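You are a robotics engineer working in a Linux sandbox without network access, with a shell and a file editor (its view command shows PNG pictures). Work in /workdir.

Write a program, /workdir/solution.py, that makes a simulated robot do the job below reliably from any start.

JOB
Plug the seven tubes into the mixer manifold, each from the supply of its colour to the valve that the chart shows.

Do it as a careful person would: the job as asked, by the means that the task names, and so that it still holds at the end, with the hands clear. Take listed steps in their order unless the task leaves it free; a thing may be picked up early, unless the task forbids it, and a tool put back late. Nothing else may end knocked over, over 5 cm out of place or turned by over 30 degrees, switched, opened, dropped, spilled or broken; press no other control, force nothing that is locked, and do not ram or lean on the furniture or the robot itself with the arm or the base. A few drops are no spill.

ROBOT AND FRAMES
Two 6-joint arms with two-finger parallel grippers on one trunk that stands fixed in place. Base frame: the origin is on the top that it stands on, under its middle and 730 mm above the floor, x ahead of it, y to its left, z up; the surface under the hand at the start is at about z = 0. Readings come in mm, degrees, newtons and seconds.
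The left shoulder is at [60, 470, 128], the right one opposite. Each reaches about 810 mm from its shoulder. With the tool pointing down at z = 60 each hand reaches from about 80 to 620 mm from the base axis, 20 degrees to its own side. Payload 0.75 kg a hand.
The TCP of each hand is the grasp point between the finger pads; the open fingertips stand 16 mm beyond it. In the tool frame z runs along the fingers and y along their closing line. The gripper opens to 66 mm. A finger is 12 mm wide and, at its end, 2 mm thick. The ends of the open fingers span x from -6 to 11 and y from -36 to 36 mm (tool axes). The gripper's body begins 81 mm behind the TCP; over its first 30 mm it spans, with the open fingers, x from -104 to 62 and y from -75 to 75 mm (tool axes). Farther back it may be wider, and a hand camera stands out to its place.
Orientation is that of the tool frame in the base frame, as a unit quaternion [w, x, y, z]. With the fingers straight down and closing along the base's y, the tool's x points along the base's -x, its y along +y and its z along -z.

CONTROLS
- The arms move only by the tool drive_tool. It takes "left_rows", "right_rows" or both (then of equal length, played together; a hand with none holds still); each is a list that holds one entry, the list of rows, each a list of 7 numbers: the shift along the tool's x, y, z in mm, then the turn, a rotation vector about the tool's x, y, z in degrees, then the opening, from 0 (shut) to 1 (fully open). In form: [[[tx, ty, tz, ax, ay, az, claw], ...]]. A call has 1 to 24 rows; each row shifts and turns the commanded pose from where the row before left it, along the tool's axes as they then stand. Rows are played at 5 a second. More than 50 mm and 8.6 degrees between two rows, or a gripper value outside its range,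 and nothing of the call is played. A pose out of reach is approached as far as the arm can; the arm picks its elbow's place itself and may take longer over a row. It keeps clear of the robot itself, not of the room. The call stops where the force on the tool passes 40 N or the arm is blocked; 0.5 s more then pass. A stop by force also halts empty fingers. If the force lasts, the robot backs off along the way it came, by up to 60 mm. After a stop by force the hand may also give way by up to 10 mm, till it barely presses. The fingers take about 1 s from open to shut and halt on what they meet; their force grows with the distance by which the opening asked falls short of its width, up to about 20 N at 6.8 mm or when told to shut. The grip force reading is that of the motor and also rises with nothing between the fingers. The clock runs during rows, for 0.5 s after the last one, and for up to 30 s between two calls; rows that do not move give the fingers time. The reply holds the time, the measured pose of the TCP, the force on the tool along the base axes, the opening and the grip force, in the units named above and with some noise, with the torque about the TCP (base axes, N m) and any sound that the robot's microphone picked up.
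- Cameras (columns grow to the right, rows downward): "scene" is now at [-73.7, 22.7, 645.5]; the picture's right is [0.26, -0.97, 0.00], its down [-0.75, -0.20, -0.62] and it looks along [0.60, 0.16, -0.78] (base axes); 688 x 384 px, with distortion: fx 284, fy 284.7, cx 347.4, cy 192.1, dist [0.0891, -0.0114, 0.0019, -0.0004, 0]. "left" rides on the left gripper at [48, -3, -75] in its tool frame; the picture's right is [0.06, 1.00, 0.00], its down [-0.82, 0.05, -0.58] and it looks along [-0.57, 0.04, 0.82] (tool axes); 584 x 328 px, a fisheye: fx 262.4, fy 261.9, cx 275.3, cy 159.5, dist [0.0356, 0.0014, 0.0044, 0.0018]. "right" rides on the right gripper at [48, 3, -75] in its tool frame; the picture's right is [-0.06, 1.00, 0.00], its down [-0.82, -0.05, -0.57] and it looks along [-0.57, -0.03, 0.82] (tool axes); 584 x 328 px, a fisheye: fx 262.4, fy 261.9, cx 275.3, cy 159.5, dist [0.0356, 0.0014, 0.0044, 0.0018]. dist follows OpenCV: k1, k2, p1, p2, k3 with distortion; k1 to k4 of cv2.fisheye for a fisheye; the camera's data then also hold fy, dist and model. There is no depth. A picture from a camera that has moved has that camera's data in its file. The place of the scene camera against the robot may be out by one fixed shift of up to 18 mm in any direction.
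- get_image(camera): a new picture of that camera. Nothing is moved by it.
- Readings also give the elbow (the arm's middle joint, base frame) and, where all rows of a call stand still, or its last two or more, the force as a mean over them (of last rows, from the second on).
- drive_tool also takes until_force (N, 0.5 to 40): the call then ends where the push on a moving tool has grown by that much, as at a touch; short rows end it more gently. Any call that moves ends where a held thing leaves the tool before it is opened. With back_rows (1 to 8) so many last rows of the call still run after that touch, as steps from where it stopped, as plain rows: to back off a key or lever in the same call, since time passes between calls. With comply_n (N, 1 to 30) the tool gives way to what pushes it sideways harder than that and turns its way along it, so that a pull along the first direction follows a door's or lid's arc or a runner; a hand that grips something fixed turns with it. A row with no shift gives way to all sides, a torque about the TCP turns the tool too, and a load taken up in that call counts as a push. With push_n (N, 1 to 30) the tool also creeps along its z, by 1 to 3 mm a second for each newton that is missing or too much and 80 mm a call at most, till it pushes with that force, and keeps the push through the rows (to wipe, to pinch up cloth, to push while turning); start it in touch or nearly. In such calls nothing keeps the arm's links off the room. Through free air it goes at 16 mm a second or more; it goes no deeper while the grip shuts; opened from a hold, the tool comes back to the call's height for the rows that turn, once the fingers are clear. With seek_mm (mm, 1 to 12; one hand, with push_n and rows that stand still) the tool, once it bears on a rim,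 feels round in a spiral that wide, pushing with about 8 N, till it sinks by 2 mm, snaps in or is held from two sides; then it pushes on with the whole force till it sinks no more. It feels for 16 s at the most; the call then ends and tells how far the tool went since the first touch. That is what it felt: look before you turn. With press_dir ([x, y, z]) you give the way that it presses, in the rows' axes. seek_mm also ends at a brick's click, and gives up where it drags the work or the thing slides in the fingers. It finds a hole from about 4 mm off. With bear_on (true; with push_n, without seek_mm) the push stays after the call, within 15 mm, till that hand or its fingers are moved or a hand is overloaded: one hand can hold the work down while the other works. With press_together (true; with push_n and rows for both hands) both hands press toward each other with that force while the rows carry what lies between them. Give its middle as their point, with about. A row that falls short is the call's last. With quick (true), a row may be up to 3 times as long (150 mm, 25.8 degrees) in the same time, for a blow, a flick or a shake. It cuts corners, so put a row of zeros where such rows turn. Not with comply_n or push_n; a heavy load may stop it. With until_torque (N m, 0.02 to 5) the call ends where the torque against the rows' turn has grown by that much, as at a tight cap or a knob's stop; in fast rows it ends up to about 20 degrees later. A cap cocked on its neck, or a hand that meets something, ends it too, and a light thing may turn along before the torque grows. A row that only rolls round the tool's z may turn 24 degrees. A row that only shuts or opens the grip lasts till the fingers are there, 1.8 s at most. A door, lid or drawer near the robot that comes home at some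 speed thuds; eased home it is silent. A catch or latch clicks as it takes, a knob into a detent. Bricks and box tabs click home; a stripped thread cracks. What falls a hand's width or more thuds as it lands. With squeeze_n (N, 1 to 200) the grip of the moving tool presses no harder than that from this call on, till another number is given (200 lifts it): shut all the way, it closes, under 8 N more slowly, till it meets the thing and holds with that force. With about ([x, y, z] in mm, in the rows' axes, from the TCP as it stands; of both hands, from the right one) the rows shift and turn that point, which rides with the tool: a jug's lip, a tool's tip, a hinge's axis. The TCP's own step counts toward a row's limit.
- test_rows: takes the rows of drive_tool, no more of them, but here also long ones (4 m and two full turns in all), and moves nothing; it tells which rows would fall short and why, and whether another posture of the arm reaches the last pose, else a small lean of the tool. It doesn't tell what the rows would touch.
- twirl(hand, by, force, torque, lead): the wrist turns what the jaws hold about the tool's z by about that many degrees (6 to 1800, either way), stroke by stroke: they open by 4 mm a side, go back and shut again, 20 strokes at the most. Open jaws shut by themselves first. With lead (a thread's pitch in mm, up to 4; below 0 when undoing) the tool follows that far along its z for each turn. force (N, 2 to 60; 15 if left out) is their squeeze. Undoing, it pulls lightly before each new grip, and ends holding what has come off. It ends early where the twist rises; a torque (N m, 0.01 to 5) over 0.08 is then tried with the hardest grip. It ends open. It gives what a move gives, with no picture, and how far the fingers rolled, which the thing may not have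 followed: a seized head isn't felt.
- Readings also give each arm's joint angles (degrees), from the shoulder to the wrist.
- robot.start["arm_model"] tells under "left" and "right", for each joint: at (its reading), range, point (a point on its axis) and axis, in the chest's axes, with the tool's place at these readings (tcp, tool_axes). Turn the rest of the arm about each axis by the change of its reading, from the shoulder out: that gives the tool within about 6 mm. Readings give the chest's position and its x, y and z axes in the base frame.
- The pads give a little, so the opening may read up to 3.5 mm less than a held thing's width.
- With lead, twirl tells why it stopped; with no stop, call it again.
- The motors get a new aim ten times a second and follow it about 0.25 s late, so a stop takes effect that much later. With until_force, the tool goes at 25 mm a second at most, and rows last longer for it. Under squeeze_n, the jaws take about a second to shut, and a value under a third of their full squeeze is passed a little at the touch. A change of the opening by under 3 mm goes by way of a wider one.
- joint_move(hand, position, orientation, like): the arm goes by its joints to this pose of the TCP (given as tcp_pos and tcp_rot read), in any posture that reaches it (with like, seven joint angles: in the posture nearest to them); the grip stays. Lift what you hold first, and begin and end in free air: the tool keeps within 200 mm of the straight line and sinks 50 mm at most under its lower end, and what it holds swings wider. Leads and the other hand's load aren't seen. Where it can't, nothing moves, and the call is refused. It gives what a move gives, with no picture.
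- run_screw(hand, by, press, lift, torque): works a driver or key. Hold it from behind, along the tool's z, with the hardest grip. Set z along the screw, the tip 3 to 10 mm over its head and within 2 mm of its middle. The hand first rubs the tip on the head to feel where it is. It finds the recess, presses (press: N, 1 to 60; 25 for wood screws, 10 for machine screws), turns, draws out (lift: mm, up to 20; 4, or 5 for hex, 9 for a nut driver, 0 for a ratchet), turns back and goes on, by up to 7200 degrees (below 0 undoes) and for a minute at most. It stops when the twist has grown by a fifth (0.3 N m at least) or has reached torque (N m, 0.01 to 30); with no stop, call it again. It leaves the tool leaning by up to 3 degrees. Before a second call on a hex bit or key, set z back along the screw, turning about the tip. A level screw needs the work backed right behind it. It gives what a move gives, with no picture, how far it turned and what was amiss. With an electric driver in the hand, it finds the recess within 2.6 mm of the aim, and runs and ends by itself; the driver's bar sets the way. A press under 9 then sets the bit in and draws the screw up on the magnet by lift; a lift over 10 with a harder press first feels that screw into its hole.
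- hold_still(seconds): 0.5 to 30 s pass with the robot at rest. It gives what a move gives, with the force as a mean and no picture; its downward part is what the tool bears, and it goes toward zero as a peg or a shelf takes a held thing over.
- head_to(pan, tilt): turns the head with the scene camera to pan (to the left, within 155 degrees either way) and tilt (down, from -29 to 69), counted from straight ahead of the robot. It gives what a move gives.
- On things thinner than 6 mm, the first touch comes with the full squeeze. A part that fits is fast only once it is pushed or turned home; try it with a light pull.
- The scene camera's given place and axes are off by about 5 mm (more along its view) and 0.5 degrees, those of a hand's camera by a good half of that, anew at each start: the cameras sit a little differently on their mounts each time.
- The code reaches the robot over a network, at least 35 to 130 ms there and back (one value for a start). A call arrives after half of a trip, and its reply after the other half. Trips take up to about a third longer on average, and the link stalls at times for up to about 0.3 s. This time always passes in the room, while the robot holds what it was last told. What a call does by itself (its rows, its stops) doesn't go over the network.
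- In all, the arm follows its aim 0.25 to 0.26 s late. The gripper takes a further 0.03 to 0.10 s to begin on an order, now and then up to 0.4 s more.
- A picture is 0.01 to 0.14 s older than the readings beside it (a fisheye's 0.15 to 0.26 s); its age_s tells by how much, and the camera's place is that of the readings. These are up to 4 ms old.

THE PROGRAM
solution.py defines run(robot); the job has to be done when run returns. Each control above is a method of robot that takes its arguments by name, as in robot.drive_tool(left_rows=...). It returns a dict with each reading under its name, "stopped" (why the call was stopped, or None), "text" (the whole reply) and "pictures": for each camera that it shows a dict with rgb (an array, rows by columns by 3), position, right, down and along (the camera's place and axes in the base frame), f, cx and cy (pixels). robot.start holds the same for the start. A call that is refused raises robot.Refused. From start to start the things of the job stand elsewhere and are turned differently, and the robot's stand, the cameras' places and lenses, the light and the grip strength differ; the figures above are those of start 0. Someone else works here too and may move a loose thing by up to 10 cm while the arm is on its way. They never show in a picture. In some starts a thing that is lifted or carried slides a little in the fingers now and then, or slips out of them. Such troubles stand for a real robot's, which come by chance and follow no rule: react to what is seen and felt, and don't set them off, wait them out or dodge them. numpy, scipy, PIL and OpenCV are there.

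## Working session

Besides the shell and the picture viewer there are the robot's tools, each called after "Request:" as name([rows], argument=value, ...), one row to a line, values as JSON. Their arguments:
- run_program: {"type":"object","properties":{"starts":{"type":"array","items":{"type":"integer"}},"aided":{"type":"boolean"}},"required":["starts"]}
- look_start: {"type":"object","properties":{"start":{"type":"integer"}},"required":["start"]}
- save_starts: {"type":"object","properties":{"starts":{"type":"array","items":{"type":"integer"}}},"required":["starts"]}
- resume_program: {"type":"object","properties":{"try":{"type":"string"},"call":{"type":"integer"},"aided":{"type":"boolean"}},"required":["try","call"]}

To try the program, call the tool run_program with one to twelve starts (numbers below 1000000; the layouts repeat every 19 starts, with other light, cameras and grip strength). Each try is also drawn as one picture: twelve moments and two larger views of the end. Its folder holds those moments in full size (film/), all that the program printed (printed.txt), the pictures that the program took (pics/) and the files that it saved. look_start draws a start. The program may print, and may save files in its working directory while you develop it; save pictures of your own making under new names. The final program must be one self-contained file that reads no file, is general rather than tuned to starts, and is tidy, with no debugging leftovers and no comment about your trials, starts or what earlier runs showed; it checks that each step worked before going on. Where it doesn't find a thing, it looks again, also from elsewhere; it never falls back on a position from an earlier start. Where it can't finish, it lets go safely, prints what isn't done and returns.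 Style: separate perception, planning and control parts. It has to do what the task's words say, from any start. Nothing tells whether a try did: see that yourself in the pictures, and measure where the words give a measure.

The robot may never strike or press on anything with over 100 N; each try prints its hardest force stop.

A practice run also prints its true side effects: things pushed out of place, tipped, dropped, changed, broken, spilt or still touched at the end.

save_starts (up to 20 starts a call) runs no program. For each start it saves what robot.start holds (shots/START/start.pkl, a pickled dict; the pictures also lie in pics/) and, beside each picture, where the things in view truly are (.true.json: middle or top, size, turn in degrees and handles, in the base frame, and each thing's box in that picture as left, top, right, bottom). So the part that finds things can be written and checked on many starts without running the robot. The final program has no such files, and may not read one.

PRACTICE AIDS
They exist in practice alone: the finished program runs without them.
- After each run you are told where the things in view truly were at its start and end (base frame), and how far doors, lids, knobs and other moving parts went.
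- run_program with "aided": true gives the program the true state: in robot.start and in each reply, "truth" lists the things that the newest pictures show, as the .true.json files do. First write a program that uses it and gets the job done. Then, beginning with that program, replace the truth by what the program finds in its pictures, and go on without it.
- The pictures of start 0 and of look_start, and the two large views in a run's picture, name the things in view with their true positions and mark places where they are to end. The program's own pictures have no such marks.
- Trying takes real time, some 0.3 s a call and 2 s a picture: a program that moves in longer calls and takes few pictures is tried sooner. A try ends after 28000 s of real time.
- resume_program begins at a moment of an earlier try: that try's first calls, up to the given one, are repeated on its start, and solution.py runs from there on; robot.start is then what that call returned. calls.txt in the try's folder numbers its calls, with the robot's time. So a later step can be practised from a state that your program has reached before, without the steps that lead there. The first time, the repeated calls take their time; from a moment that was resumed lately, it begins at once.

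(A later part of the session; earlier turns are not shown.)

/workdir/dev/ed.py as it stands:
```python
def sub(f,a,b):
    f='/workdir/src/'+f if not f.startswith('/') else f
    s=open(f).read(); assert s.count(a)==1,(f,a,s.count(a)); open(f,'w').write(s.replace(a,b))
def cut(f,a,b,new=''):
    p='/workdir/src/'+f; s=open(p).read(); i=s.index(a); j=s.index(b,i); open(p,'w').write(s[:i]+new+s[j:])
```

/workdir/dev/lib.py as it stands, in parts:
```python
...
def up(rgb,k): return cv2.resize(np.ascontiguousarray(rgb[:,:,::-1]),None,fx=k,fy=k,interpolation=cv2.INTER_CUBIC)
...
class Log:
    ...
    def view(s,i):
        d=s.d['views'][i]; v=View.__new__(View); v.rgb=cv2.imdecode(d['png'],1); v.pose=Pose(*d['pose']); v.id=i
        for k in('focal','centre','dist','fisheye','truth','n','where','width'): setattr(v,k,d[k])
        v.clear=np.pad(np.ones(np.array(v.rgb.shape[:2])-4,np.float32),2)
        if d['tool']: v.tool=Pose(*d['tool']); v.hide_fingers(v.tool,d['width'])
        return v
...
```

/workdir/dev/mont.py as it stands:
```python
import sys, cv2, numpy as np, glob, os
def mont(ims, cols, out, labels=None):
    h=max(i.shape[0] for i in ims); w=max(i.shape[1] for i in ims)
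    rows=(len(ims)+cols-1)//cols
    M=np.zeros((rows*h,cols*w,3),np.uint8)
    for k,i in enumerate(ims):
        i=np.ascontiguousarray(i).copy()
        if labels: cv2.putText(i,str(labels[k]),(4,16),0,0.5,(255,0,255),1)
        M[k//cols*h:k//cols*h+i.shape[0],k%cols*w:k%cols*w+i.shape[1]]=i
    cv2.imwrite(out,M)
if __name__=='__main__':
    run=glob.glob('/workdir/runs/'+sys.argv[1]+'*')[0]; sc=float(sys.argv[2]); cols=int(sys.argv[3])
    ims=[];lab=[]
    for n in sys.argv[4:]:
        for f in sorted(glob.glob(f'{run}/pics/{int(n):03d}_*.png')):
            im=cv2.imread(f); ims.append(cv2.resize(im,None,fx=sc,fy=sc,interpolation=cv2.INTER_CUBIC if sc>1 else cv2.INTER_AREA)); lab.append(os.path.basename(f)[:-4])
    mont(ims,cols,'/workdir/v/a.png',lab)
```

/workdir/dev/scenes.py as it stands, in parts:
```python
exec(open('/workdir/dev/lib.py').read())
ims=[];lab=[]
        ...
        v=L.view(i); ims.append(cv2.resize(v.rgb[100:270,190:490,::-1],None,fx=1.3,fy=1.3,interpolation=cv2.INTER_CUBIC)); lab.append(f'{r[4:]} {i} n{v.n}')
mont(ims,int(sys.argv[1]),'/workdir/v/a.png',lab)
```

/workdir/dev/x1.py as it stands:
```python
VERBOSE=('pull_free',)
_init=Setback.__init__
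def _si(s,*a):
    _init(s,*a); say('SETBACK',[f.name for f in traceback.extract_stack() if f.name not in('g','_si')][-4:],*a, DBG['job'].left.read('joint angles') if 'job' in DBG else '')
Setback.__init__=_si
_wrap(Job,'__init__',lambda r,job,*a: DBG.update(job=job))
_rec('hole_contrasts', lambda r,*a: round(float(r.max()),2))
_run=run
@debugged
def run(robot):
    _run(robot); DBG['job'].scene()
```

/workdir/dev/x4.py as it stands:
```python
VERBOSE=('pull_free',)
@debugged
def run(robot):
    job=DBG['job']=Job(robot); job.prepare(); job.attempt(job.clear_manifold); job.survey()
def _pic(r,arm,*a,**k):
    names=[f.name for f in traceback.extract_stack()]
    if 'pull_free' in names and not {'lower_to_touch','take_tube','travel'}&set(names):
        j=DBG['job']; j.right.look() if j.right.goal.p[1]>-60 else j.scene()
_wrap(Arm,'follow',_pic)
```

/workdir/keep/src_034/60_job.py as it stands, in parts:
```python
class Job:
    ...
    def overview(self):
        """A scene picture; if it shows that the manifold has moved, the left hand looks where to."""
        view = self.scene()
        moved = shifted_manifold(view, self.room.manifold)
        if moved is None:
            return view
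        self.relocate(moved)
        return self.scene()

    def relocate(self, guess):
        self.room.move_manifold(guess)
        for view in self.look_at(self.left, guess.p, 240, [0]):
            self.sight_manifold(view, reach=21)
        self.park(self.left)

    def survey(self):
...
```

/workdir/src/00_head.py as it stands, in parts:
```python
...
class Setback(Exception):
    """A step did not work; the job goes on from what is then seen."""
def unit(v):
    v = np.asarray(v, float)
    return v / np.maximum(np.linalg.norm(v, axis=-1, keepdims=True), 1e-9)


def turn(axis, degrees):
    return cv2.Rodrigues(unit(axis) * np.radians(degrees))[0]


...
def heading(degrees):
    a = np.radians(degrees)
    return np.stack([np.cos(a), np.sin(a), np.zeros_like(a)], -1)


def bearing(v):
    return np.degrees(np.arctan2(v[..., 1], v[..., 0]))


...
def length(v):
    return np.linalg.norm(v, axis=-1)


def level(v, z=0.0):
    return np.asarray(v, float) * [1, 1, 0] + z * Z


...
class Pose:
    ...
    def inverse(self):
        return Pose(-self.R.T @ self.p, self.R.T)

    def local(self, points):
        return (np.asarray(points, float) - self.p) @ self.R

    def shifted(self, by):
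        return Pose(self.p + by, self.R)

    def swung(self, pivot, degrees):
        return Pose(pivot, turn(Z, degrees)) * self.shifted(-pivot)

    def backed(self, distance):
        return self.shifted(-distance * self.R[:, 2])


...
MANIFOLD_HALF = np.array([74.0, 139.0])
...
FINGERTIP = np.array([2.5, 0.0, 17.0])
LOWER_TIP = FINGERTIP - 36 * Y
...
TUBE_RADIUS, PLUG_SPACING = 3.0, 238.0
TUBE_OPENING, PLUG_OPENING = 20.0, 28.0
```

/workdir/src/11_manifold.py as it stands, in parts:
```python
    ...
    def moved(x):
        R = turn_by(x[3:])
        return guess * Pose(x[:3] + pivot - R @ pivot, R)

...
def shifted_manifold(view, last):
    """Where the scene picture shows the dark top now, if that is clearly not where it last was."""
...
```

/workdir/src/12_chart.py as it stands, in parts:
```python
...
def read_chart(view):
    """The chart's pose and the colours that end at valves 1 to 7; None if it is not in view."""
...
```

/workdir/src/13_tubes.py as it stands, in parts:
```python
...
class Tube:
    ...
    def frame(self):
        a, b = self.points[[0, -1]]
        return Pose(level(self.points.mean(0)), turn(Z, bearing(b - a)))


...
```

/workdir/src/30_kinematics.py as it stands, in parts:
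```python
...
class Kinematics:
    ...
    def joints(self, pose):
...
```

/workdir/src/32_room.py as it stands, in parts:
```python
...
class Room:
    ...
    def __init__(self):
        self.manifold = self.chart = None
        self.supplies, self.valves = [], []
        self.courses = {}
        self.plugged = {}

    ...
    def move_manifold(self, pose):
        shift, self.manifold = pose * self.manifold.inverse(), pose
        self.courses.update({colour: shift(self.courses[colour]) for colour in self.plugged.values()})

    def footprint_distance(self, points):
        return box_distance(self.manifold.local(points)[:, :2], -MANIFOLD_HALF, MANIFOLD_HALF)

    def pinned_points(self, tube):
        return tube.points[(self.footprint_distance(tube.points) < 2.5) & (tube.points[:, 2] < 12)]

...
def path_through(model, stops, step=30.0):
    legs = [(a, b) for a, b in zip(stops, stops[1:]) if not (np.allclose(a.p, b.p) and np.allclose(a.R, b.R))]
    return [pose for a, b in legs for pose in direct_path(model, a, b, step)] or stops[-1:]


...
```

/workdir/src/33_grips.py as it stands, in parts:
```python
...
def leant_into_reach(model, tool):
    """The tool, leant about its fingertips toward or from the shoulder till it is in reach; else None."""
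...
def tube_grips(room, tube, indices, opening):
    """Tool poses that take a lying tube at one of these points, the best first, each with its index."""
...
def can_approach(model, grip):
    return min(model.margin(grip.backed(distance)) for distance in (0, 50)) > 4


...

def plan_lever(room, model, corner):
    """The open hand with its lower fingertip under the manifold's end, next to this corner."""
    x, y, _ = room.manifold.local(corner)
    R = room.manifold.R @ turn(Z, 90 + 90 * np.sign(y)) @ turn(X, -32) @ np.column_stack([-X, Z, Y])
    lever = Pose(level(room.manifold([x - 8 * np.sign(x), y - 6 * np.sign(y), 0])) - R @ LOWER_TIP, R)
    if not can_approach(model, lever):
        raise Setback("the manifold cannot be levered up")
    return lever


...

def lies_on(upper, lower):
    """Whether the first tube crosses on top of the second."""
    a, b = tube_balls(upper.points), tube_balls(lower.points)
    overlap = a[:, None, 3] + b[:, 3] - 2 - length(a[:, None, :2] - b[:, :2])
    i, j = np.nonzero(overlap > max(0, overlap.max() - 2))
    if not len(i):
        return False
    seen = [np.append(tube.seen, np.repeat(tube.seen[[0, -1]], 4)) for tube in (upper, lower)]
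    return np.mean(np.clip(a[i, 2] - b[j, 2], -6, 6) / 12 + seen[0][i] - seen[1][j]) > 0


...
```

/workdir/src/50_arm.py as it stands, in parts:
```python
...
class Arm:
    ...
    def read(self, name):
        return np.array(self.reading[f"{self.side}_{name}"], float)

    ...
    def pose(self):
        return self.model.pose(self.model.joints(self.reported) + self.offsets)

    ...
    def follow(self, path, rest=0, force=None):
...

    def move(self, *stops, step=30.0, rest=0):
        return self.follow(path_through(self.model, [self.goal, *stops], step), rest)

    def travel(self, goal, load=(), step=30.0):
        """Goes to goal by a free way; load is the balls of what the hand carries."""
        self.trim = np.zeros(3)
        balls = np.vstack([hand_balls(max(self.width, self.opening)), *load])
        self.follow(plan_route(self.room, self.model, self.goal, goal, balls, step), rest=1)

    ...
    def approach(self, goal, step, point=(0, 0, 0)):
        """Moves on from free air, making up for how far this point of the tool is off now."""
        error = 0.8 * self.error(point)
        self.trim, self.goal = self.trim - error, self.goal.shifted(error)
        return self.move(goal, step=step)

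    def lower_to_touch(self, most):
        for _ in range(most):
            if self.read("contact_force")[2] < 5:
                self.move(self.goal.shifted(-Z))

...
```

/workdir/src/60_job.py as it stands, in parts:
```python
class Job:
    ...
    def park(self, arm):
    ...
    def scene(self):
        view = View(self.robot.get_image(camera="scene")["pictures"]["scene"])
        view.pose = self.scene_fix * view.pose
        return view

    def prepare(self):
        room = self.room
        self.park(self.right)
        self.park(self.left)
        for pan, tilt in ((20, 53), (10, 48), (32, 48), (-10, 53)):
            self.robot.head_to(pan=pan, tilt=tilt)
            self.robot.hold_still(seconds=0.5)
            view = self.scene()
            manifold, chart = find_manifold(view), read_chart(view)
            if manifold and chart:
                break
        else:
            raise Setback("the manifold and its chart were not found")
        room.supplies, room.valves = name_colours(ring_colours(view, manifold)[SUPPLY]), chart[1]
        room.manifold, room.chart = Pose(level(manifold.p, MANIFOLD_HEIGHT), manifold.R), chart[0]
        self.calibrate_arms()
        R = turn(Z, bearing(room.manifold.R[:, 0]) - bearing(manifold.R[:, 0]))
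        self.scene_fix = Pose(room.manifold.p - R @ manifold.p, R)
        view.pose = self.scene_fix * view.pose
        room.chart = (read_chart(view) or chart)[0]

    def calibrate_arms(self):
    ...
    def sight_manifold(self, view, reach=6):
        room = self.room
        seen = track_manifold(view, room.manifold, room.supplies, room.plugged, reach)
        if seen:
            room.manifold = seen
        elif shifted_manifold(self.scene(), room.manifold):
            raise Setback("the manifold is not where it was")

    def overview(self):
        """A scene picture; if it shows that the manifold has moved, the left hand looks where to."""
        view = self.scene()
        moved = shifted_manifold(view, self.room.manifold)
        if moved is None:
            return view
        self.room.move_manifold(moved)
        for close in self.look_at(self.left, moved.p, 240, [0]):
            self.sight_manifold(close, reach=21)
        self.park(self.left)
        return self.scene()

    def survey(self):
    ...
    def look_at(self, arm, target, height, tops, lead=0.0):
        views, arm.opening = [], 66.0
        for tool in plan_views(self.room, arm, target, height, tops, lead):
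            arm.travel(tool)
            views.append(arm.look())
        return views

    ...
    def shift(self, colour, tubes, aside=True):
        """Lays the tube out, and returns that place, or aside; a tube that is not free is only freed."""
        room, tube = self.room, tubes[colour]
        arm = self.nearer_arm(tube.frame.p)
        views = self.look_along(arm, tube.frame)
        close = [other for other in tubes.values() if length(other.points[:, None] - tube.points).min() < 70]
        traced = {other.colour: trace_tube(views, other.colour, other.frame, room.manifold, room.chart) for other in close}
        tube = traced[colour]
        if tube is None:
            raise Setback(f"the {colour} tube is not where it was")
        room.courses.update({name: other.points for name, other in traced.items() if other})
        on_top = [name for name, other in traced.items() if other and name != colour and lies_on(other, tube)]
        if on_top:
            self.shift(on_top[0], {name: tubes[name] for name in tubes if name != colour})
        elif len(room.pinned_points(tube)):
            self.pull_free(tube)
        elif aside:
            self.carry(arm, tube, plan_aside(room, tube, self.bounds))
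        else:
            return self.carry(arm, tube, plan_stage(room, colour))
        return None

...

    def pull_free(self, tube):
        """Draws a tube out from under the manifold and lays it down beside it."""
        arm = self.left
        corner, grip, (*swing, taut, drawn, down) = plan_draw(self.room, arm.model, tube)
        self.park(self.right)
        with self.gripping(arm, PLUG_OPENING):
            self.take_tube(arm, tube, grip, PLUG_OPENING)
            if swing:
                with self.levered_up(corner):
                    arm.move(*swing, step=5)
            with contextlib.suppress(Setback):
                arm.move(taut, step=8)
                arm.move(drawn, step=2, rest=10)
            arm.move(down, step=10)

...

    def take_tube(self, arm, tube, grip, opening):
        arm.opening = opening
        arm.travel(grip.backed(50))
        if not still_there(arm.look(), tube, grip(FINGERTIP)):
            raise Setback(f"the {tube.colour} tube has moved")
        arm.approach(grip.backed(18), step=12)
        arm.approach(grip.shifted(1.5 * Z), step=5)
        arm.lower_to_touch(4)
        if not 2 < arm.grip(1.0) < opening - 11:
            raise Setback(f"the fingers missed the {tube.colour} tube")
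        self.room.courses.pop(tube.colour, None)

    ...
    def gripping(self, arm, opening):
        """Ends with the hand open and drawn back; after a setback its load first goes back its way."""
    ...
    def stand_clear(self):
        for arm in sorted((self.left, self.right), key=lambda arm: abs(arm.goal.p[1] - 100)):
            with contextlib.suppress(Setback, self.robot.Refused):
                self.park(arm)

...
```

Request:
run_program(starts=[65,84,52], aided=true)

```text
start 65: the program ran to its end; ended at 1410 s after 880 calls; force stops 0; side effects: none; picture: runs/036_start65/film.png
truly, at the start (base frame, mm): brown tube middle [220.0, 338.0, 6.0]; brown plug middle [109.0, 288.0, 7.0], turned 114.0 degrees; brown plug middle [331.0, 388.0, 8.0], turned 115.0 degrees; white tube middle [267.0, -118.0, 6.0]; white plug middle [160.0, -176.0, 7.0], turned 118.0 degrees; white plug middle [374.0, -58.0, 8.0], turned 120.0 degrees; yellow tube middle [409.0, 530.0, 5.0]; yellow plug middle [287.0, 522.0, 7.0], turned 94.0 degrees; yellow plug middle [531.0, 538.0, 7.0], turned 94.0 degrees; green tube middle [329.0, 115.0, 6.0]; green plug middle [207.0, 115.0, 21.0], turned 89.0 degrees; green plug middle [453.0, 115.0, 18.0], turned 94.0 degrees; orange tube middle [315.0, 374.0, 5.0]; orange plug middle [193.0, 379.0, 7.0], turned 88.0 degrees; orange plug middle [437.0, 369.0, 7.0], turned 88.0 degrees; blue tube middle [331.0, -79.0, 5.0]
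truly, at the end (base frame, mm): brown tube middle [339.0, 269.0, 104.0]; brown plug middle [300.0, 232.0, 40.0], turned -123.0 degrees; brown plug middle [372.0, 306.0, 40.0], turned -87.0 degrees; white tube middle [333.0, 288.0, 106.0]; white plug middle [372.0, 269.0, 41.0], turned -178.0 degrees; white plug middle [299.0, 307.0, 41.0], turned 21.0 degrees; yellow tube middle [336.0, 214.0, 106.0]; yellow plug middle [299.0, 194.0, 41.0], turned 177.0 degrees; yellow plug middle [371.0, 231.0, 40.0], turned -42.0 degrees; green tube middle [183.0, 136.0, 6.0]; green plug middle [183.0, 249.0, 7.0], turned -151.0 degrees; green plug middle [222.0, 70.0, 9.0], turned -74.0 degrees; orange tube middle [335.0, 119.0, 105.0]; orange plug middle [298.0, 80.0, 40.0], turned -177.0 degrees; orange plug middle [370.0, 154.0, 41.0], turned 3.0 degrees; blue tube middle [331.0, 135.0, 105.0]

start 84: the program ran to its end; ended at 1712 s after 1135 calls; force stops 0; side effects: none; picture: runs/036_start84/film.png
truly, at the start (base frame, mm): brown tube middle [220.0, 338.0, 6.0]; brown plug middle [109.0, 288.0, 7.0], turned 114.0 degrees; brown plug middle [331.0, 388.0, 8.0], turned 115.0 degrees; white tube middle [267.0, -118.0, 6.0]; white plug middle [160.0, -176.0, 7.0], turned 118.0 degrees; white plug middle [374.0, -58.0, 8.0], turned 120.0 degrees; yellow tube middle [409.0, 530.0, 5.0]; yellow plug middle [287.0, 522.0, 7.0], turned 94.0 degrees; yellow plug middle [531.0, 538.0, 7.0], turned 94.0 degrees; green tube middle [329.0, 115.0, 6.0]; green plug middle [207.0, 115.0, 21.0], turned 89.0 degrees; green plug middle [453.0, 115.0, 18.0], turned 94.0 degrees; orange tube middle [315.0, 374.0, 5.0]; orange plug middle [193.0, 379.0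, 7.0], turned 88.0 degrees; orange plug middle [437.0, 369.0, 7.0], turned 88.0 degrees; blue tube middle [331.0, -79.0, 5.0]
truly, at the end (base frame, mm): brown tube middle [320.0, 303.0, 105.0]; brown plug middle [259.0, 300.0, 43.0], turned -177.0 degrees; brown plug middle [372.0, 308.0, 41.0], turned -37.0 degrees; white tube middle [337.0, 276.0, 89.0]; white plug middle [373.0, 270.0, 40.0], turned -179.0 degrees; white plug middle [299.0, 308.0, 40.0], turned 17.0 degrees; yellow tube middle [336.0, 214.0, 106.0]; yellow plug middle [300.0, 194.0, 40.0], turned -135.0 degrees; yellow plug middle [372.0, 232.0, 40.0], turned -43.0 degrees; green tube middle [325.0, 224.0, 98.0]; green plug middle [372.0, 193.0, 40.0], turned 133.0 degrees; green plug middle [300.0, 270.0, 41.0], turned 33.0 degrees; orange tube middle [339.0, 118.0, 105.0]; orange plug middle [301.0, 80.0, 40.0], turned 97.0 degrees; orange plug middle [373.0, 156.0, 40.0], turned 93.0 degrees; blue tube middle [337.0, 158.0, 84.0]

start 52: the program ran to its end; ended at 1514 s after 895 calls; force stops 0; side effects: none; picture: runs/036_start52/film.png
truly, at the start (base frame, mm): brown tube middle [288.0, 309.0, 30.0]; brown plug middle [224.0, 210.0, 11.0], turned 138.0 degrees; brown plug middle [355.0, 407.0, 11.0], turned 152.0 degrees; white tube middle [405.0, -131.0, 5.0]; white plug middle [284.0, -126.0, 7.0], turned 87.0 degrees; white plug middle [527.0, -137.0, 7.0], turned 87.0 degrees; yellow tube middle [307.0, 474.0, 5.0]; yellow plug middle [192.0, 433.0, 7.0], turned 110.0 degrees; yellow plug middle [422.0, 516.0, 7.0], turned 110.0 degrees; green tube middle [375.0, 18.0, 24.0]; green plug middle [266.0, 69.0, 43.0], turned 67.0 degrees; green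 plug middle [486.0, -30.0, 9.0], turned 69.0 degrees; orange tube middle [382.0, 397.0, 5.0]; orange plug middle [261.0, 406.0, 8.0], turned 84.0 degrees; orange plug middle [504.0, 390.0, 7.0], turned 88.0 degrees; blue tube middle [362.0, 10.0, 4.0]
truly, at the end (base frame, mm): brown tube middle [349.0, 262.0, 105.0]; brown plug middle [311.0, 225.0, 40.0], turned 151.0 degrees; brown plug middle [383.0, 300.0, 40.0], turned 2.0 degrees; white tube middle [345.0, 278.0, 104.0]; white plug middle [383.0, 263.0, 40.0], turned 136.0 degrees; white plug middle [311.0, 301.0, 40.0], turned 56.0 degrees; yellow tube middle [348.0, 207.0, 106.0]; yellow plug middle [311.0, 187.0, 40.0], turned -133.0 degrees; yellow plug middle [383.0, 225.0, 40.0], turned -45.0 degrees; green tube middle [350.0, 225.0, 103.0]; green plug middle [383.0, 187.0, 41.0], turned 135.0 degrees; green plug middle [311.0, 263.0, 40.0], turned 45.0 degrees; orange tube middle [346.0, 112.0, 105.0]; orange plug middle [311.0, 73.0, 41.0], turned -129.0 degrees; orange plug middle [383.0, 149.0, 40.0], turned -42.0 degrees; blue tube middle [192.0, 130.0, 11.0]
```

```bash
cd /workdir; for d in runs/036_*; do echo == $d; grep -e plan_draw -e SETB -e 'All seven' -e 'Not done' -e '\]    [lr] ' -e thud -e Error $d/printed.txt | grep -v -e 'w 2[78]\.' | tr -s ' ' | sed 's/ o \[.*//' | cut -c1-170 | awk '!($3=="r" && NR>4 && NR<10)'; grep -c snap $d/printed.txt; done
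```

```text
== runs/036_start52
[81 154] plan_draw blue corner [412.1 40.5 0. ] grip [275.1 -48.5 18.8] z [ 1.4 -2. -9.7] end [ 205.5 -101.2 28.5] M [344.2 182.6 32.6] -2
[90 165] l [275.1 -48.5 16.3] err [-0.3 1. 1.5] F [-2.3 4.4 2.6] w 14.6
[92 172] l [455.4 -1.8 141.6] err [-8.6 -4.8 -4.7] F [-7.2 6.8 -4.1] w 13.9
[95 184] l [479.3 -27.4 213.4] err [ 1.1 -2.9 -4.6] F [ 3.6 -3.8 0.7] w 13.9
[97 192] l [ 205.5 -101.2 28.5] err [5.5 0.2 1.1] F [-1.3 7. 1.5] w 13.9
[251 436] SETBACK ['plug_supply', 'hover', 'travel', 'plan_route'] the arm has no free way [ 78.4 -2.3 0. 104.3 -14.2 92.5 -21.9]
[257 448] SETBACK ['plug_supply', 'hover', 'travel', 'plan_route'] the arm has no free way [ 80. 1.6 0. 99.7 -11.6 95.2 -11.6]
[263 460] SETBACK ['plug_supply', 'hover', 'travel', 'plan_route'] the arm has no free way [ 80.2 1.7 0. 99.4 -11.6 95.3 -11.4]
[269 472] SETBACK ['plug_supply', 'hover', 'travel', 'plan_route'] the arm has no free way [ 80. 1.7 0. 99.8 -11.6 94.8 -11.5]
[282 496] SETBACK ['attempt', 'plug_supply', 'plan_raise', 'first_in_reach'] the arm cannot bring the plug to its socket [ 63.7 24.8 0. 107.5 4.6 87.7 -174.3]
[498 833] SETBACK ['plug_supply', 'hover', 'travel', 'plan_route'] the arm has no free way [ 79.7 7.1 0. 92.1 -4. 98.2 -22.9]
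[604 1000] SETBACK ['plug_supply', 'hover', 'travel', 'plan_route'] the arm has no free way [ 79.5 6.5 0. 93.1 -4. 97.6 -22.8]
[661 1087] SETBACK ['work', 'connect', 'attempt', 'plug_valve'] the free white plug is out of reach [ 78.1 1.3 0. 108.3 -29.3 89.6 -38.2]
[673 1133] SETBACK ['connect', 'attempt', 'plug_valve', 'take_plug'] the fingers missed the white plug [ 65.3 -1.5 0. 120.2 -31.4 64.9 -85.3]
[822 1369] SETBACK ['plug_supply', 'hover', 'travel', 'plan_route'] the arm has no free way [ 78.2 -1.9 0. 103.6 -14.4 92.7 -21.7]
[828 1381] SETBACK ['plug_supply', 'hover', 'travel', 'plan_route'] the arm has no free way [ 78.5 -2.1 0. 103.9 -14.1 92.8 -20.5]
[834 1393] SETBACK ['plug_supply', 'hover', 'travel', 'plan_route'] the arm has no free way [ 78.3 -2. 0. 103.9 -14.3 92.5 -20.7]
[840 1404] SETBACK ['plug_supply', 'hover', 'travel', 'plan_route'] the arm has no free way [ 78.7 -2.5 0. 104. -14.1 93.1 -20.5]
[846 1416] SETBACK ['plug_supply', 'hover', 'travel', 'plan_route'] the arm has no free way [ 78.2 -2.3 0. 103.9 -14.3 93.2 -21.1]
[861 1445] SETBACK ['plug_supply', 'hover', 'travel', 'plan_route'] the arm has no free way [ 78.5 -2.5 0. 104.3 -14.2 92.7 -20.5]
[867 1457] SETBACK ['plug_supply', 'hover', 'travel', 'plan_route'] the arm has no free way [ 78.1 -1.9 0. 103.6 -14.3 93. -20.9]
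[873 1469] SETBACK ['plug_supply', 'hover', 'travel', 'plan_route'] the arm has no free way [ 78.2 -2. 0. 103.9 -14.4 92.6 -21.1]
[879 1480] SETBACK ['plug_supply', 'hover', 'travel', 'plan_route'] the arm has no free way [ 78.3 -2.2 0. 103.8 -14.2 92.9 -20.9]
[885 1492] SETBACK ['plug_supply', 'hover', 'travel', 'plan_route'] the arm has no free way [ 78.3 -2.3 0. 103.7 -14.3 93. -20.8]
Not done: blue supply, blue valve.
12
== runs/036_start65
[40 80] plan_draw green corner [408.2 47.3 0. ] grip [230.3 118.1 21.9] z [ 0.1 -2.4 -9.7] end [ 221.2 -119.6 32.4] M [339.8 189.1 35.9] -2
[44 85] heard: thud
[48 89] l [230.3 118.1 20.4] err [-0.2 -1. -0.7] F [0.2 0.1 3.5] w 13.6
[49 93] r [401.6 12.2 65.3] err [ 2. -1. -4.6] F [-3.8 -2.8 1.6] w 66.0
[55 99] r [402.9 45.7 38.4] err [-0.1 -2. 2.8] F [-2.4 -4. 5.9] w 65.8
[56 101] r [403.4 59.7 38.4] err [-4.2 -1.1 2.7] F [ -9.6 -18.1 10. ] w 66.0
[57 106] r [424.4 56.1 34.1] err [-3.8 -1. 2.9] F [ -8.6 -13. 5. ] w 66.0
[59 115] l [261.6 -82.3 44.5] err [14.5 6. -5.5] F [ 0.1 9.8 -1.1] w 13.6
[60 120] r [422.1 -3.9 74.1] err [-2.4 0.8 -1.4] F [ 3.4 3.5 -3. ] w 66.0
[61 124] r [ 190. -330. 300.] err [-4.5 -0.4 3.3] F [ 0. -0.4 -2.5] w 66.0
[63 132] l [461.8 -3.7 168.4] err [ -9.8 -5.8 -12.8] F [-9. 7.5 -6.7] w 13.6
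[66 141] SETBACK ['pull_free', 'move', 'follow', 'play'] the left arm fell short: stopped in row 14 (left hand): the arm was blocked; the commanded pose is now the measur
[68 149] l [ 221.2 -119.6 32.4] err [ 0.8 4.2 -6. ] F [-0.8 4.4 0.6] w 13.6
[375 627] SETBACK ['plug_supply', 'hover', 'travel', 'plan_route'] the arm has no free way [ 78.2 6.1 0. 95.3 -11.3 95.3 -19.5]
[381 638] SETBACK ['plug_supply', 'hover', 'travel', 'plan_route'] the arm has no free way [ 78.8 6.3 0. 95. -11.2 95.2 -20. ]
[387 649] SETBACK ['plug_supply', 'hover', 'travel', 'plan_route'] the arm has no free way [ 78.7 6.4 0. 95.3 -11.1 94.8 -19.9]
[393 660] SETBACK ['plug_supply', 'hover', 'travel', 'plan_route'] the arm has no free way [ 79.1 6.2 0. 95.4 -11.3 95.1 -19.5]
[399 672] SETBACK ['plug_supply', 'hover', 'travel', 'plan_route'] the arm has no free way [ 79. 6.5 0. 95.5 -11. 94.7 -19.6]
[422 713] SETBACK ['plug_supply', 'hover', 'travel', 'plan_route'] the arm has no free way [ 61.2 15.1 0. 84.8 28. 79.8 139.3]
[455 766] heard: thud
[546 852] SETBACK ['connect', 'attempt', 'plug_supply', 'insert'] the yellow plug did not click in [11.5 30.1 0. 95.4 53.3 94.6 43.9]
[807 1270] SETBACK ['plug_supply', 'hover', 'travel', 'plan_route'] the arm has no free way [ 58.8 6.9 0. 94.4 20.1 74. 135.8]
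[813 1281] SETBACK ['plug_supply', 'hover', 'travel', 'plan_route'] the arm has no free way [ 77.6 -3.1 0. 106.5 -11.9 92.7 -20.7]
[819 1292] SETBACK ['plug_supply', 'hover', 'travel', 'plan_route'] the arm has no free way [ 77.7 -2.7 0. 105.9 -11.7 92.9 -20.7]
[825 1304] SETBACK ['plug_supply', 'hover', 'travel', 'plan_route'] the arm has no free way [ 77.3 -2.5 0. 105.7 -11.6 92.9 -21.2]
[831 1315] SETBACK ['plug_supply', 'hover', 'travel', 'plan_route'] the arm has no free way [ 77. -2.8 0. 106.3 -11.6 92.7 -21.4]
[846 1343] SETBACK ['plug_supply', 'hover', 'travel', 'plan_route'] the arm has no free way [ 77.6 -2.4 0. 105.5 -11.7 93.1 -21.2]
[852 1354] SETBACK ['plug_supply', 'hover', 'travel', 'plan_route'] the arm has no free way [ 77.2 -2.8 0. 106.2 -11.8 92.7 -21.5]
[858 1366] SETBACK ['plug_supply', 'hover', 'travel', 'plan_route'] the arm has no free way [ 77. -2.6 0. 106. -11.6 92.5 -21.6]
[864 1377] SETBACK ['plug_supply', 'hover', 'travel', 'plan_route'] the arm has no free way [ 77.6 -3. 0. 106.1 -11.7 92.9 -21.3]
[870 1389] SETBACK ['plug_supply', 'hover', 'travel', 'plan_route'] the arm has no free way [ 77.4 -2.9 0. 106.1 -11.8 92.9 -21.6]
Not done: green supply, green valve.
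12
== runs/036_start84
[40 81] plan_draw green corner [408.7 48. 0. ] grip [229.2 118.3 18.8] z [ 0.2 -2.4 -9.7] end [ 222. -119.3 32.3] M [339.9 189.7 33.9] -2
[47 89] l [229.2 118.3 18.3] err [ 0.7 1.8 -0.3] F [-0.3 0.9 4. ] w 14.5
[48 93] r [402.3 12.6 65.2] err [-2.3 -0.1 4.1] F [-2.5 -2.7 0.5] w 66.0
[49 96] r [403.5 46.2 43.4] err [2.6 0.4 0.9] F [-3.8 -3.5 1.4] w 66.0
[55 100] r [403.5 46.2 37.4] err [3.3 1. 3.1] F [ 0.6 -0.2 2.8] w 65.7
[56 101] r [403.5 46.2 36.4] err [3.3 0.6 3.6] F [0.6 1.3 4. ] w 64.7
[57 102] r [403.5 46.2 35.4] err [3.3 0.6 4.7] F [ 0.4 -0.7 5.5] w 65.0
[58 104] r [403.9 60.1 35.4] err [ 4.8 -2.1 4.9] F [ -8.6 -17.5 7.6] w 66.0
[59 108] r [424.9 56.6 31.1] err [ 4.9 -1.7 5.1] F [ -6.5 -13.5 6.2] w 66.0
[61 117] l [262.3 -81.9 44.5] err [ 9.2 5. -4.2] F [-0.1 8. 0.2] w 14.5
[62 123] r [422.8 -3.4 71.1] err [ 0.5 0.4 -1.9] F [ 3.4 4.5 -2.3] w 66.0
[63 127] r [ 190. -330. 300.] err [-2.7 -3.9 3.6] F [ 0.9 0.8 -2.7] w 66.0
[65 134] l [462.7 -3.2 168.2] err [-6.9 -4.5 -9.8] F [-7.8 8. -6.7] w 13.9
[68 146] l [487.5 -28.1 239.8] err [ 3.2 -8.8 -63.6] F [ 19. -22.2 -1.4] w 13.9
[70 154] l [ 222. -119.3 32.3] err [ 4.7 0.6 -2.7] F [-2.7 6.8 0. ] w 13.9
[564 849] SETBACK ['connect', 'attempt', 'plug_valve', 'insert'] the green plug did not click in [ 62.2 -11. 0. 143.7 -63. 46.8 -71.6]
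[579 881] SETBACK ['connect', 'attempt', 'plug_valve', 'hover'] the green plug has moved [ 19.2 12.6 0. 118.7 41.5 83.2 -167. ]
[593 909] SETBACK ['connect', 'attempt', 'plug_valve', 'take_plug'] the fingers missed the green plug [ 25.5 11.7 0. 125.6 46.2 72.1 -165.6]
[609 938] SETBACK ['connect', 'attempt', 'plug_valve', 'take_plug'] the fingers missed the green plug [ 27.4 9.7 0. 126. 44.3 69.2 -162. ]
[622 963] SETBACK ['connect', 'attempt', 'plug_valve', 'hover'] the green plug has moved [ 21.7 7.4 0. 123.1 43.8 75.9 -160.7]
[739 1117] SETBACK ['connect', 'attempt', 'plug_valve', 'insert'] the yellow plug did not click in [ 71.2 2.6 0. 130.4 -63.6 54.8 -65.3]
[1059 1561] SETBACK ['connect', 'attempt', 'plug_valve', 'insert'] the green plug did not click in [ 63.1 -7.2 0. 142.3 -66.4 50.3 -65.7]
[1070 1585] SETBACK ['work', 'connect', 'attempt', 'plug_valve'] the free green plug is out of reach [ 75.4 -4.2 0. 107.9 -24.5 92.5 -81.4]
[1076 1601] SETBACK ['work', 'connect', 'attempt', 'plug_valve'] the free green plug is out of reach [ 75.4 -4.3 0. 108. -24.7 92.6 -81.6]
[1082 1617] SETBACK ['work', 'connect', 'attempt', 'plug_valve'] the free green plug is out of reach [ 75.1 -4.2 0. 108. -24.7 92.4 -81.5]
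[1088 1632] SETBACK ['work', 'connect', 'attempt', 'plug_valve'] the free green plug is out of reach [ 75.5 -4.3 0. 108.2 -24.7 92.2 -81.1]
Not done: brown valve.
14
```

```bash
cd /workdir; cat dev/scenes.py; python3 - <<'E'
exec(open('/workdir/dev/lib.py').read())
rows=[]
for r,ns in (('036_start65',(80,370,900)),('036_start84',(80,480,1200)),('036_start52',(105,250,900))):
    L=Log(r); sc=[(d['n'],i) for i,d in enumerate(L.d['views']) if not d['fisheye']]; ims=[]
    for n in ns:
        m,i=min(sc,key=lambda x:abs(x[0]-n)); im=up(L.view(i).rgb[130:320,230:490],2); cv2.putText(im,f'{r} {m}',(3,14),0,.5,(255,0,255)); ims.append(im)
    rows.append(np.hstack(ims))
cv2.imwrite('/workdir/v/a.png',np.vstack(rows))
E
```

```text
exec(open('/workdir/dev/lib.py').read())
ims=[];lab=[]
for a in sys.argv[2:]:
    r,*sl=a.split(':'); L=Log(r); I=[i for i,v in enumerate(L.d['views']) if not v['fisheye'] and v['where'][-1]!='prepare']
    for i in I[slice(*[int(x) if x else None for x in sl or ['','']])]:
        v=L.view(i); ims.append(cv2.resize(v.rgb[100:270,190:490,::-1],None,fx=1.3,fy=1.3,interpolation=cv2.INTER_CUBIC)); lab.append(f'{r[4:]} {i} n{v.n}')
mont(ims,int(sys.argv[1]),'/workdir/v/a.png',lab)
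```

View /workdir/v/a.png

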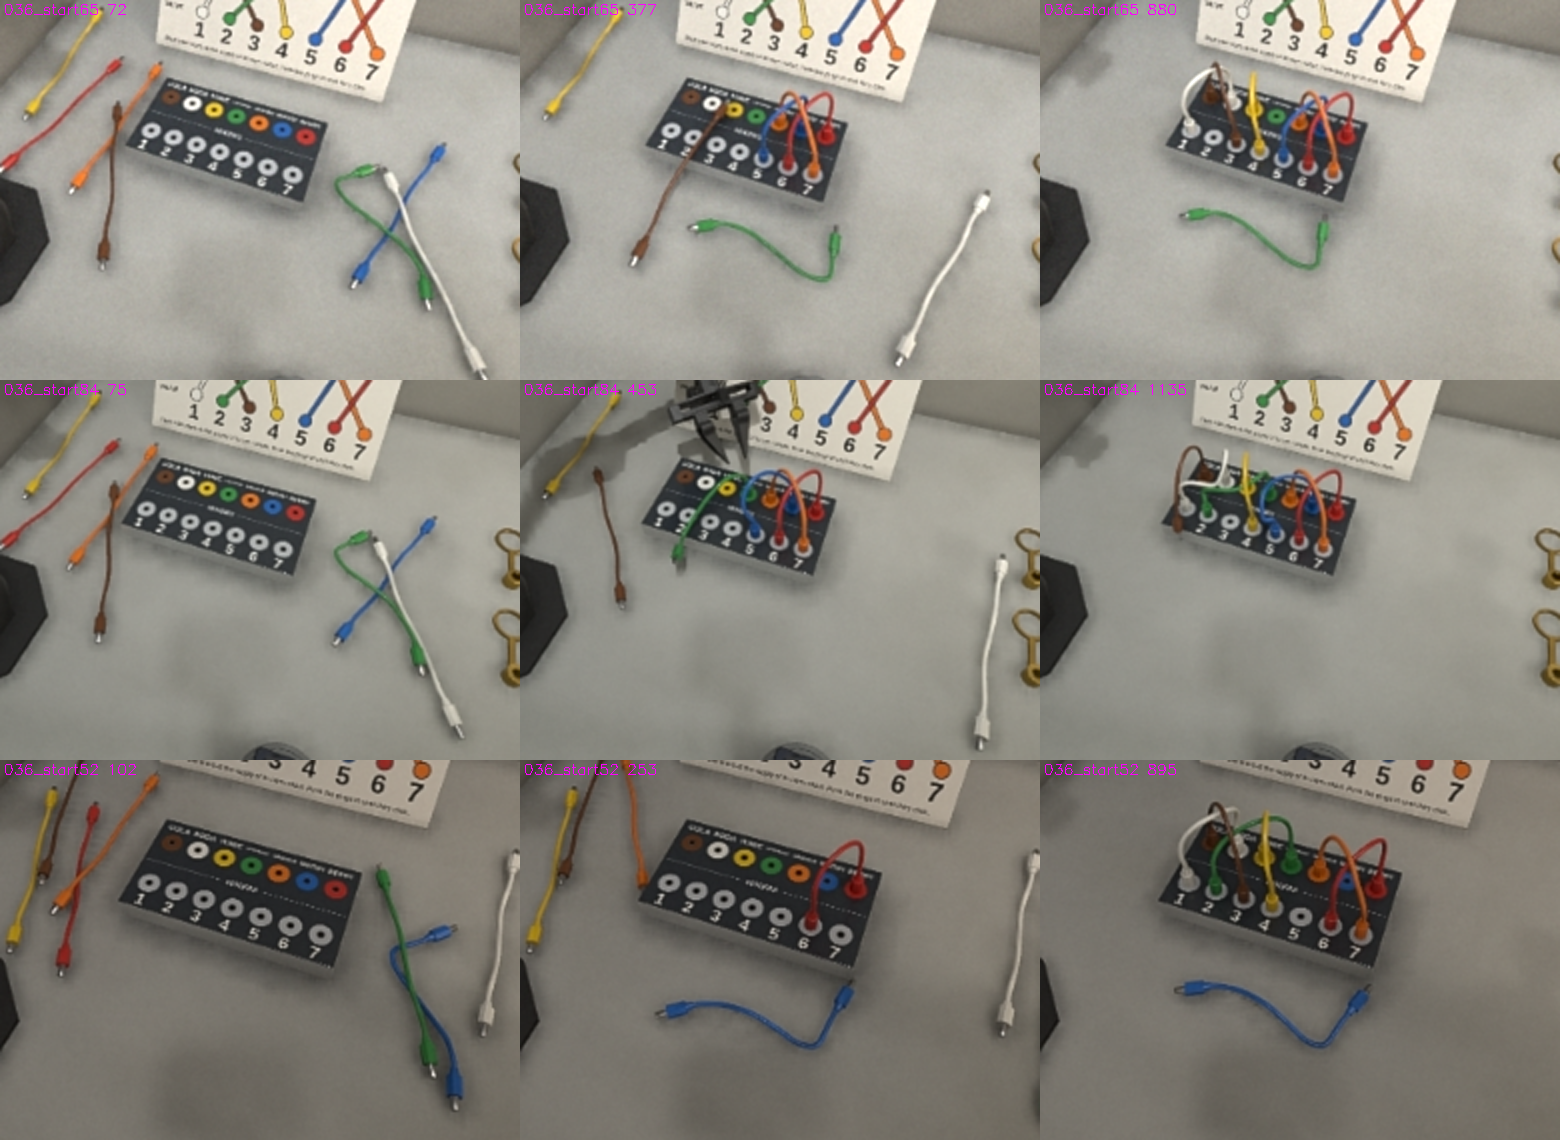

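```bash
cd /workdir; cp -r src keep/src_036; python3 - <<'E'
exec(open('dev/ed.py').read())
cut('33_grips.py','def plan_lever','def lies_on','''def plan_lever(room, model, x, side):
    """The open hand with its lower fingertip under the manifold's left (side 1) or right end."""
    R = room.manifold.R @ turn(Z, 90 + 90 * side) @ turn(X, -32) @ np.column_stack([-X, Z, Y])
    lever = Pose(level(room.manifold([x, side * (MANIFOLD_HALF[1] - 6), 0])) - R @ LOWER_TIP, R)
    if not can_approach(model, lever):
        raise Setback("the manifold cannot be levered up")
    return lever


def plan_swing(room, model, tube):
    """For a tube deep under the manifold's right end: where to lever, a grip on a plug, and its goal.

    A tube that lies right across is swung out up to the lever, so that only a corner is left on it.
    """
    manifold = room.manifold
    exits, ends = room.pinned_points(tube)[[0, -1]], manifold.local(tube.points[[0, -1]])
    if np.ptp(exits[:, 0]) > 1.5 * MANIFOLD_HALF[0]:
        end, lever = exits[:, 0].argmin(), MANIFOLD_HALF[0] - 12
        goal = np.append(MANIFOLD_HALF * [1, -1], 0) + (PLUG_SPACING - 45) * heading(-140)
        angle = -140 - bearing(ends[end] - exits[end])
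    else:
        end = exits[:, 1].argmax()
        lever, angle = -25 * np.sign(exits[end, 0]), 0
        goal = ends[end] - (exits[end, 1] + MANIFOLD_HALF[1] + 45) * Y
    near_end = np.flatnonzero(length(tube.points - manifold(ends[end])) < 20)
    for grip, _ in tube_grips(room, tube, near_end, PLUG_OPENING):
        R = turn(Z, angle) @ grip.R
        out = leant_into_reach(model, Pose(level(manifold(goal), 18) - R @ FINGERTIP, R))
        if out and can_approach(model, grip) and np.abs(model.joints(out) - model.joints(grip)).max() < 120:
            return lever, grip, out
    raise Setback(f"the {tube.colour} tube cannot be drawn from under the manifold")


''')
sub('32_room.py','''        return tube.points[(self.footprint_distance(tube.points) < 2.5) & (tube.points[:, 2] < 12)]''','''        """The tube's points under the manifold, in the manifold's frame."""
        under = (self.footprint_distance(tube.points) < 2.5) & (tube.points[:, 2] < 12)
        return self.manifold.local(tube.points[under])''')
cut('60_job.py','    def pull_free','    def take_tube','''    def unpin(self, tube):
        """Frees a tube from under the manifold; pulling it against that weight would kink it."""
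        under = self.room.pinned_points(tube)
        end, side = np.sign(under[:, :2].mean(0))
        depth = MANIFOLD_HALF[1] - (side * under[:, 1]).min()
        if depth < 32 and np.ptp(under[:, 0]) < 1.5 * MANIFOLD_HALF[0]:
            self.slide_off(-25 * end, side, depth + 13)
        elif side < 0:
            self.swing_out(tube)
        else:
            raise Setback(f"the {tube.colour} tube lies too far under the manifold")

    def swing_out(self, tube):
        lever, grip, out = plan_swing(self.room, self.left.model, tube)
        self.park(self.right)
        with self.gripping(self.left, PLUG_OPENING):
            self.take_tube(self.left, tube, grip, PLUG_OPENING)
            with self.levered_up(self.right, lever, -1):
                self.left.move(out, step=5)

    def slide_off(self, lever, side, distance):
        """Lets one end of the manifold ride on a fingertip, which slides along the table."""
        room, arm = self.room, self.left if side > 0 else self.right
        inward = -side * unit(level(room.manifold.R[:, 1]))
        distance = min(distance, 45 - (room.manifold.p - room.home) @ inward)
        if distance < 5:
            raise Setback("the manifold cannot be moved any farther")
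        self.stand_clear()
        with self.levered_up(arm, lever, side):
            start, gone, force = arm.goal, 0.0, 6
            while gone < distance and force < 30:
                arm.follow([start.shifted((gone + 4) * inward)], force=force * inward + 7 * Z)
                before, gone = gone, (arm.pose(LOWER_TIP) - start(LOWER_TIP)) @ inward
                force += 2 * (gone < before + 2)
            room.move_manifold(room.manifold.shifted(gone * inward))
        self.relocate(shifted_manifold(self.scene(), room.manifold) or room.manifold)

    @contextlib.contextmanager
    def levered_up(self, arm, x, side):
        """Raises one end of the manifold by twisting a fingertip that stands on the table under it."""
        lever = plan_lever(self.room, arm.model, x, side)
        inward, twist = unit(level(lever.R[:, 2])), Pose(np.zeros(3), np.eye(3)).swung(LOWER_TIP - 5 * X, 40)
        ready = lever.shifted(4 * Z - 14 * inward)
        arm.opening = 66.0
        arm.travel(ready.backed(40))
        arm.approach(ready, step=5)
        arm.lower_to_touch(8)
        try:
            arm.move(arm.goal.shifted(14 * inward), step=2, force=4 * inward)
            arm.move(arm.goal * twist, step=4, force=4 * inward)
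            yield
            arm.move(arm.goal * twist.inverse(), step=4)
        finally:
            arm.move(arm.goal.shifted(-40 * inward), arm.goal.shifted(40 * Z - 50 * inward), step=4)
        self.park(arm)

''')
sub('60_job.py','self.pull_free(tube)','self.unpin(tube)')
sub('60_job.py','''        self.room.move_manifold(moved)
        for close in self.look_at(self.left, moved.p, 240, [0]):
            self.sight_manifold(close, reach=21)
        self.park(self.left)
        return self.scene()
''','''        self.relocate(moved)
        return self.scene()

    def relocate(self, guess):
        self.room.move_manifold(guess)
        for view in self.look_at(self.left, guess.p, 240, [0]):
            self.sight_manifold(view, reach=21)
        self.park(self.left)
''')
sub('60_job.py','''        room.chart = (read_chart(view) or chart)[0]
''','''        room.chart, room.home = (read_chart(view) or chart)[0], room.manifold.p
''')
sub('32_room.py','self.manifold = self.chart = None','self.manifold = self.home = self.chart = None')
sub('50_arm.py','''    def move(self, *stops, step=30.0, rest=0):
        return self.follow(path_through(self.model, [self.goal, *stops], step), rest)''','''    def move(self, *stops, step=30.0, rest=0, force=None):
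        return self.follow(path_through(self.model, [self.goal, *stops], step), rest, force)''')
E
sed -i "/^_rec('plan_draw'/d" dev/dbg.py
sed -i "s/^VERBOSE=.*/VERBOSE=('unpin',)\n_rec('plan_swing', lambda r, room, m, t: '%s lever %s grip %s out %s' % (t.colour, r[0], r[1].p, r[2].p))\n_rec('plan_lever', lambda r, room, m, x, s: '%s %s M %s %s' % (x, s, room.manifold.p, turn_vector(room.manifold.R)))\n_wrap(Room,'pinned_points',lambda r,room,t: len(r) and say('pinned',t.colour,r[0],r[-1]))/" dev/x1.py
sed -i "s/pull_free/unpin/g; s/not {'lower_to_touch','take_tube','travel'}&set(names)/not {'lower_to_touch','take_tube','travel'}\&set(names) and 'move' in names/" dev/x4.py
bash dev/b4.sh 4
```

```text
1866 solution.py
```

Request:
run_program(starts=[65,52], aided=true)

```text
start 65: the program ran to its end; ended at 254 s after 146 calls; force stops 2, the hardest at 66 N; side effects: none; picture: runs/037_start65/film.png
truly, at the start (base frame, mm): brown tube middle [220.0, 338.0, 6.0]; brown plug middle [109.0, 288.0, 7.0], turned 114.0 degrees; brown plug middle [331.0, 388.0, 8.0], turned 115.0 degrees; white tube middle [267.0, -118.0, 6.0]; white plug middle [160.0, -176.0, 7.0], turned 118.0 degrees; white plug middle [374.0, -58.0, 8.0], turned 120.0 degrees; yellow tube middle [409.0, 530.0, 5.0]; yellow plug middle [287.0, 522.0, 7.0], turned 94.0 degrees; yellow plug middle [531.0, 538.0, 7.0], turned 94.0 degrees; green tube middle [329.0, 115.0, 6.0]; green plug middle [207.0, 115.0, 21.0], turned 89.0 degrees; green plug middle [453.0, 115.0, 18.0], turned 94.0 degrees; orange tube middle [315.0, 374.0, 5.0]; orange plug middle [193.0, 379.0, 7.0], turned 88.0 degrees; orange plug middle [437.0, 369.0, 7.0], turned 88.0 degrees;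 blue tube middle [331.0, -79.0, 5.0]
truly, at the end (base frame, mm): brown tube middle [216.0, 359.0, 10.0]; brown plug middle [124.0, 279.0, 7.0], turned -48.0 degrees; brown plug middle [312.0, 435.0, 7.0], turned -53.0 degrees; white tube middle [267.0, -115.0, 6.0]; white plug middle [161.0, -176.0, 7.0], turned 120.0 degrees; white plug middle [373.0, -55.0, 8.0], turned 118.0 degrees; yellow tube middle [409.0, 530.0, 5.0]; yellow plug middle [287.0, 522.0, 7.0], turned 94.0 degrees; yellow plug middle [531.0, 538.0, 7.0], turned 94.0 degrees; green tube middle [329.0, 46.0, 5.0]; green plug middle [253.0, -48.0, 14.0], turned 138.0 degrees; green plug middle [421.0, 123.0, 10.0], turned 135.0 degrees; orange tube middle [315.0, 385.0, 5.0]; orange plug middle [193.0, 395.0, 7.0], turned 86.0 degrees; orange plug middle [436.0, 373.0, 7.0], turned 83.0 degrees; blue tube middle [331.0, -73.0, 5.0]

start 52: the program ran to its end; ended at 220 s after 119 calls; force stops 0; side effects: none; picture: runs/037_start52/film.png
truly, at the start (base frame, mm): brown tube middle [288.0, 309.0, 30.0]; brown plug middle [224.0, 210.0, 11.0], turned 138.0 degrees; brown plug middle [355.0, 407.0, 11.0], turned 152.0 degrees; white tube middle [405.0, -131.0, 5.0]; white plug middle [284.0, -126.0, 7.0], turned 87.0 degrees; white plug middle [527.0, -137.0, 7.0], turned 87.0 degrees; yellow tube middle [307.0, 474.0, 5.0]; yellow plug middle [192.0, 433.0, 7.0], turned 110.0 degrees; yellow plug middle [422.0, 516.0, 7.0], turned 110.0 degrees; green tube middle [375.0, 18.0, 24.0]; green plug middle [266.0, 69.0, 43.0], turned 67.0 degrees; green plug middle [486.0, -30.0, 9.0], turned 69.0 degrees; orange tube middle [382.0, 397.0, 5.0]; orange plug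 middle [261.0, 406.0, 8.0], turned 84.0 degrees; orange plug middle [504.0, 390.0, 7.0], turned 88.0 degrees; blue tube middle [362.0, 10.0, 4.0]
truly, at the end (base frame, mm): brown tube middle [408.0, 485.0, 7.0]; brown plug middle [292.0, 446.0, 8.0], turned -70.0 degrees; brown plug middle [525.0, 520.0, 8.0], turned -75.0 degrees; white tube middle [405.0, -131.0, 5.0]; white plug middle [284.0, -126.0, 7.0], turned 87.0 degrees; white plug middle [527.0, -137.0, 7.0], turned 87.0 degrees; yellow tube middle [307.0, 474.0, 5.0]; yellow plug middle [192.0, 433.0, 7.0], turned 110.0 degrees; yellow plug middle [422.0, 516.0, 7.0], turned 110.0 degrees; green tube middle [352.0, -32.0, 7.0]; green plug middle [245.0, -91.0, 8.0], turned -60.0 degrees; green plug middle [460.0, 25.0, 8.0], turned -64.0 degrees; orange tube middle [382.0, 397.0, 6.0]; orange plug middle [261.0, 406.0, 8.0], turned 85.0 degrees; orange plug middle [504.0, 390.0, 7.0], turned 88.0 degrees; blue tube middle [362.0, 11.0, 6.0]
```

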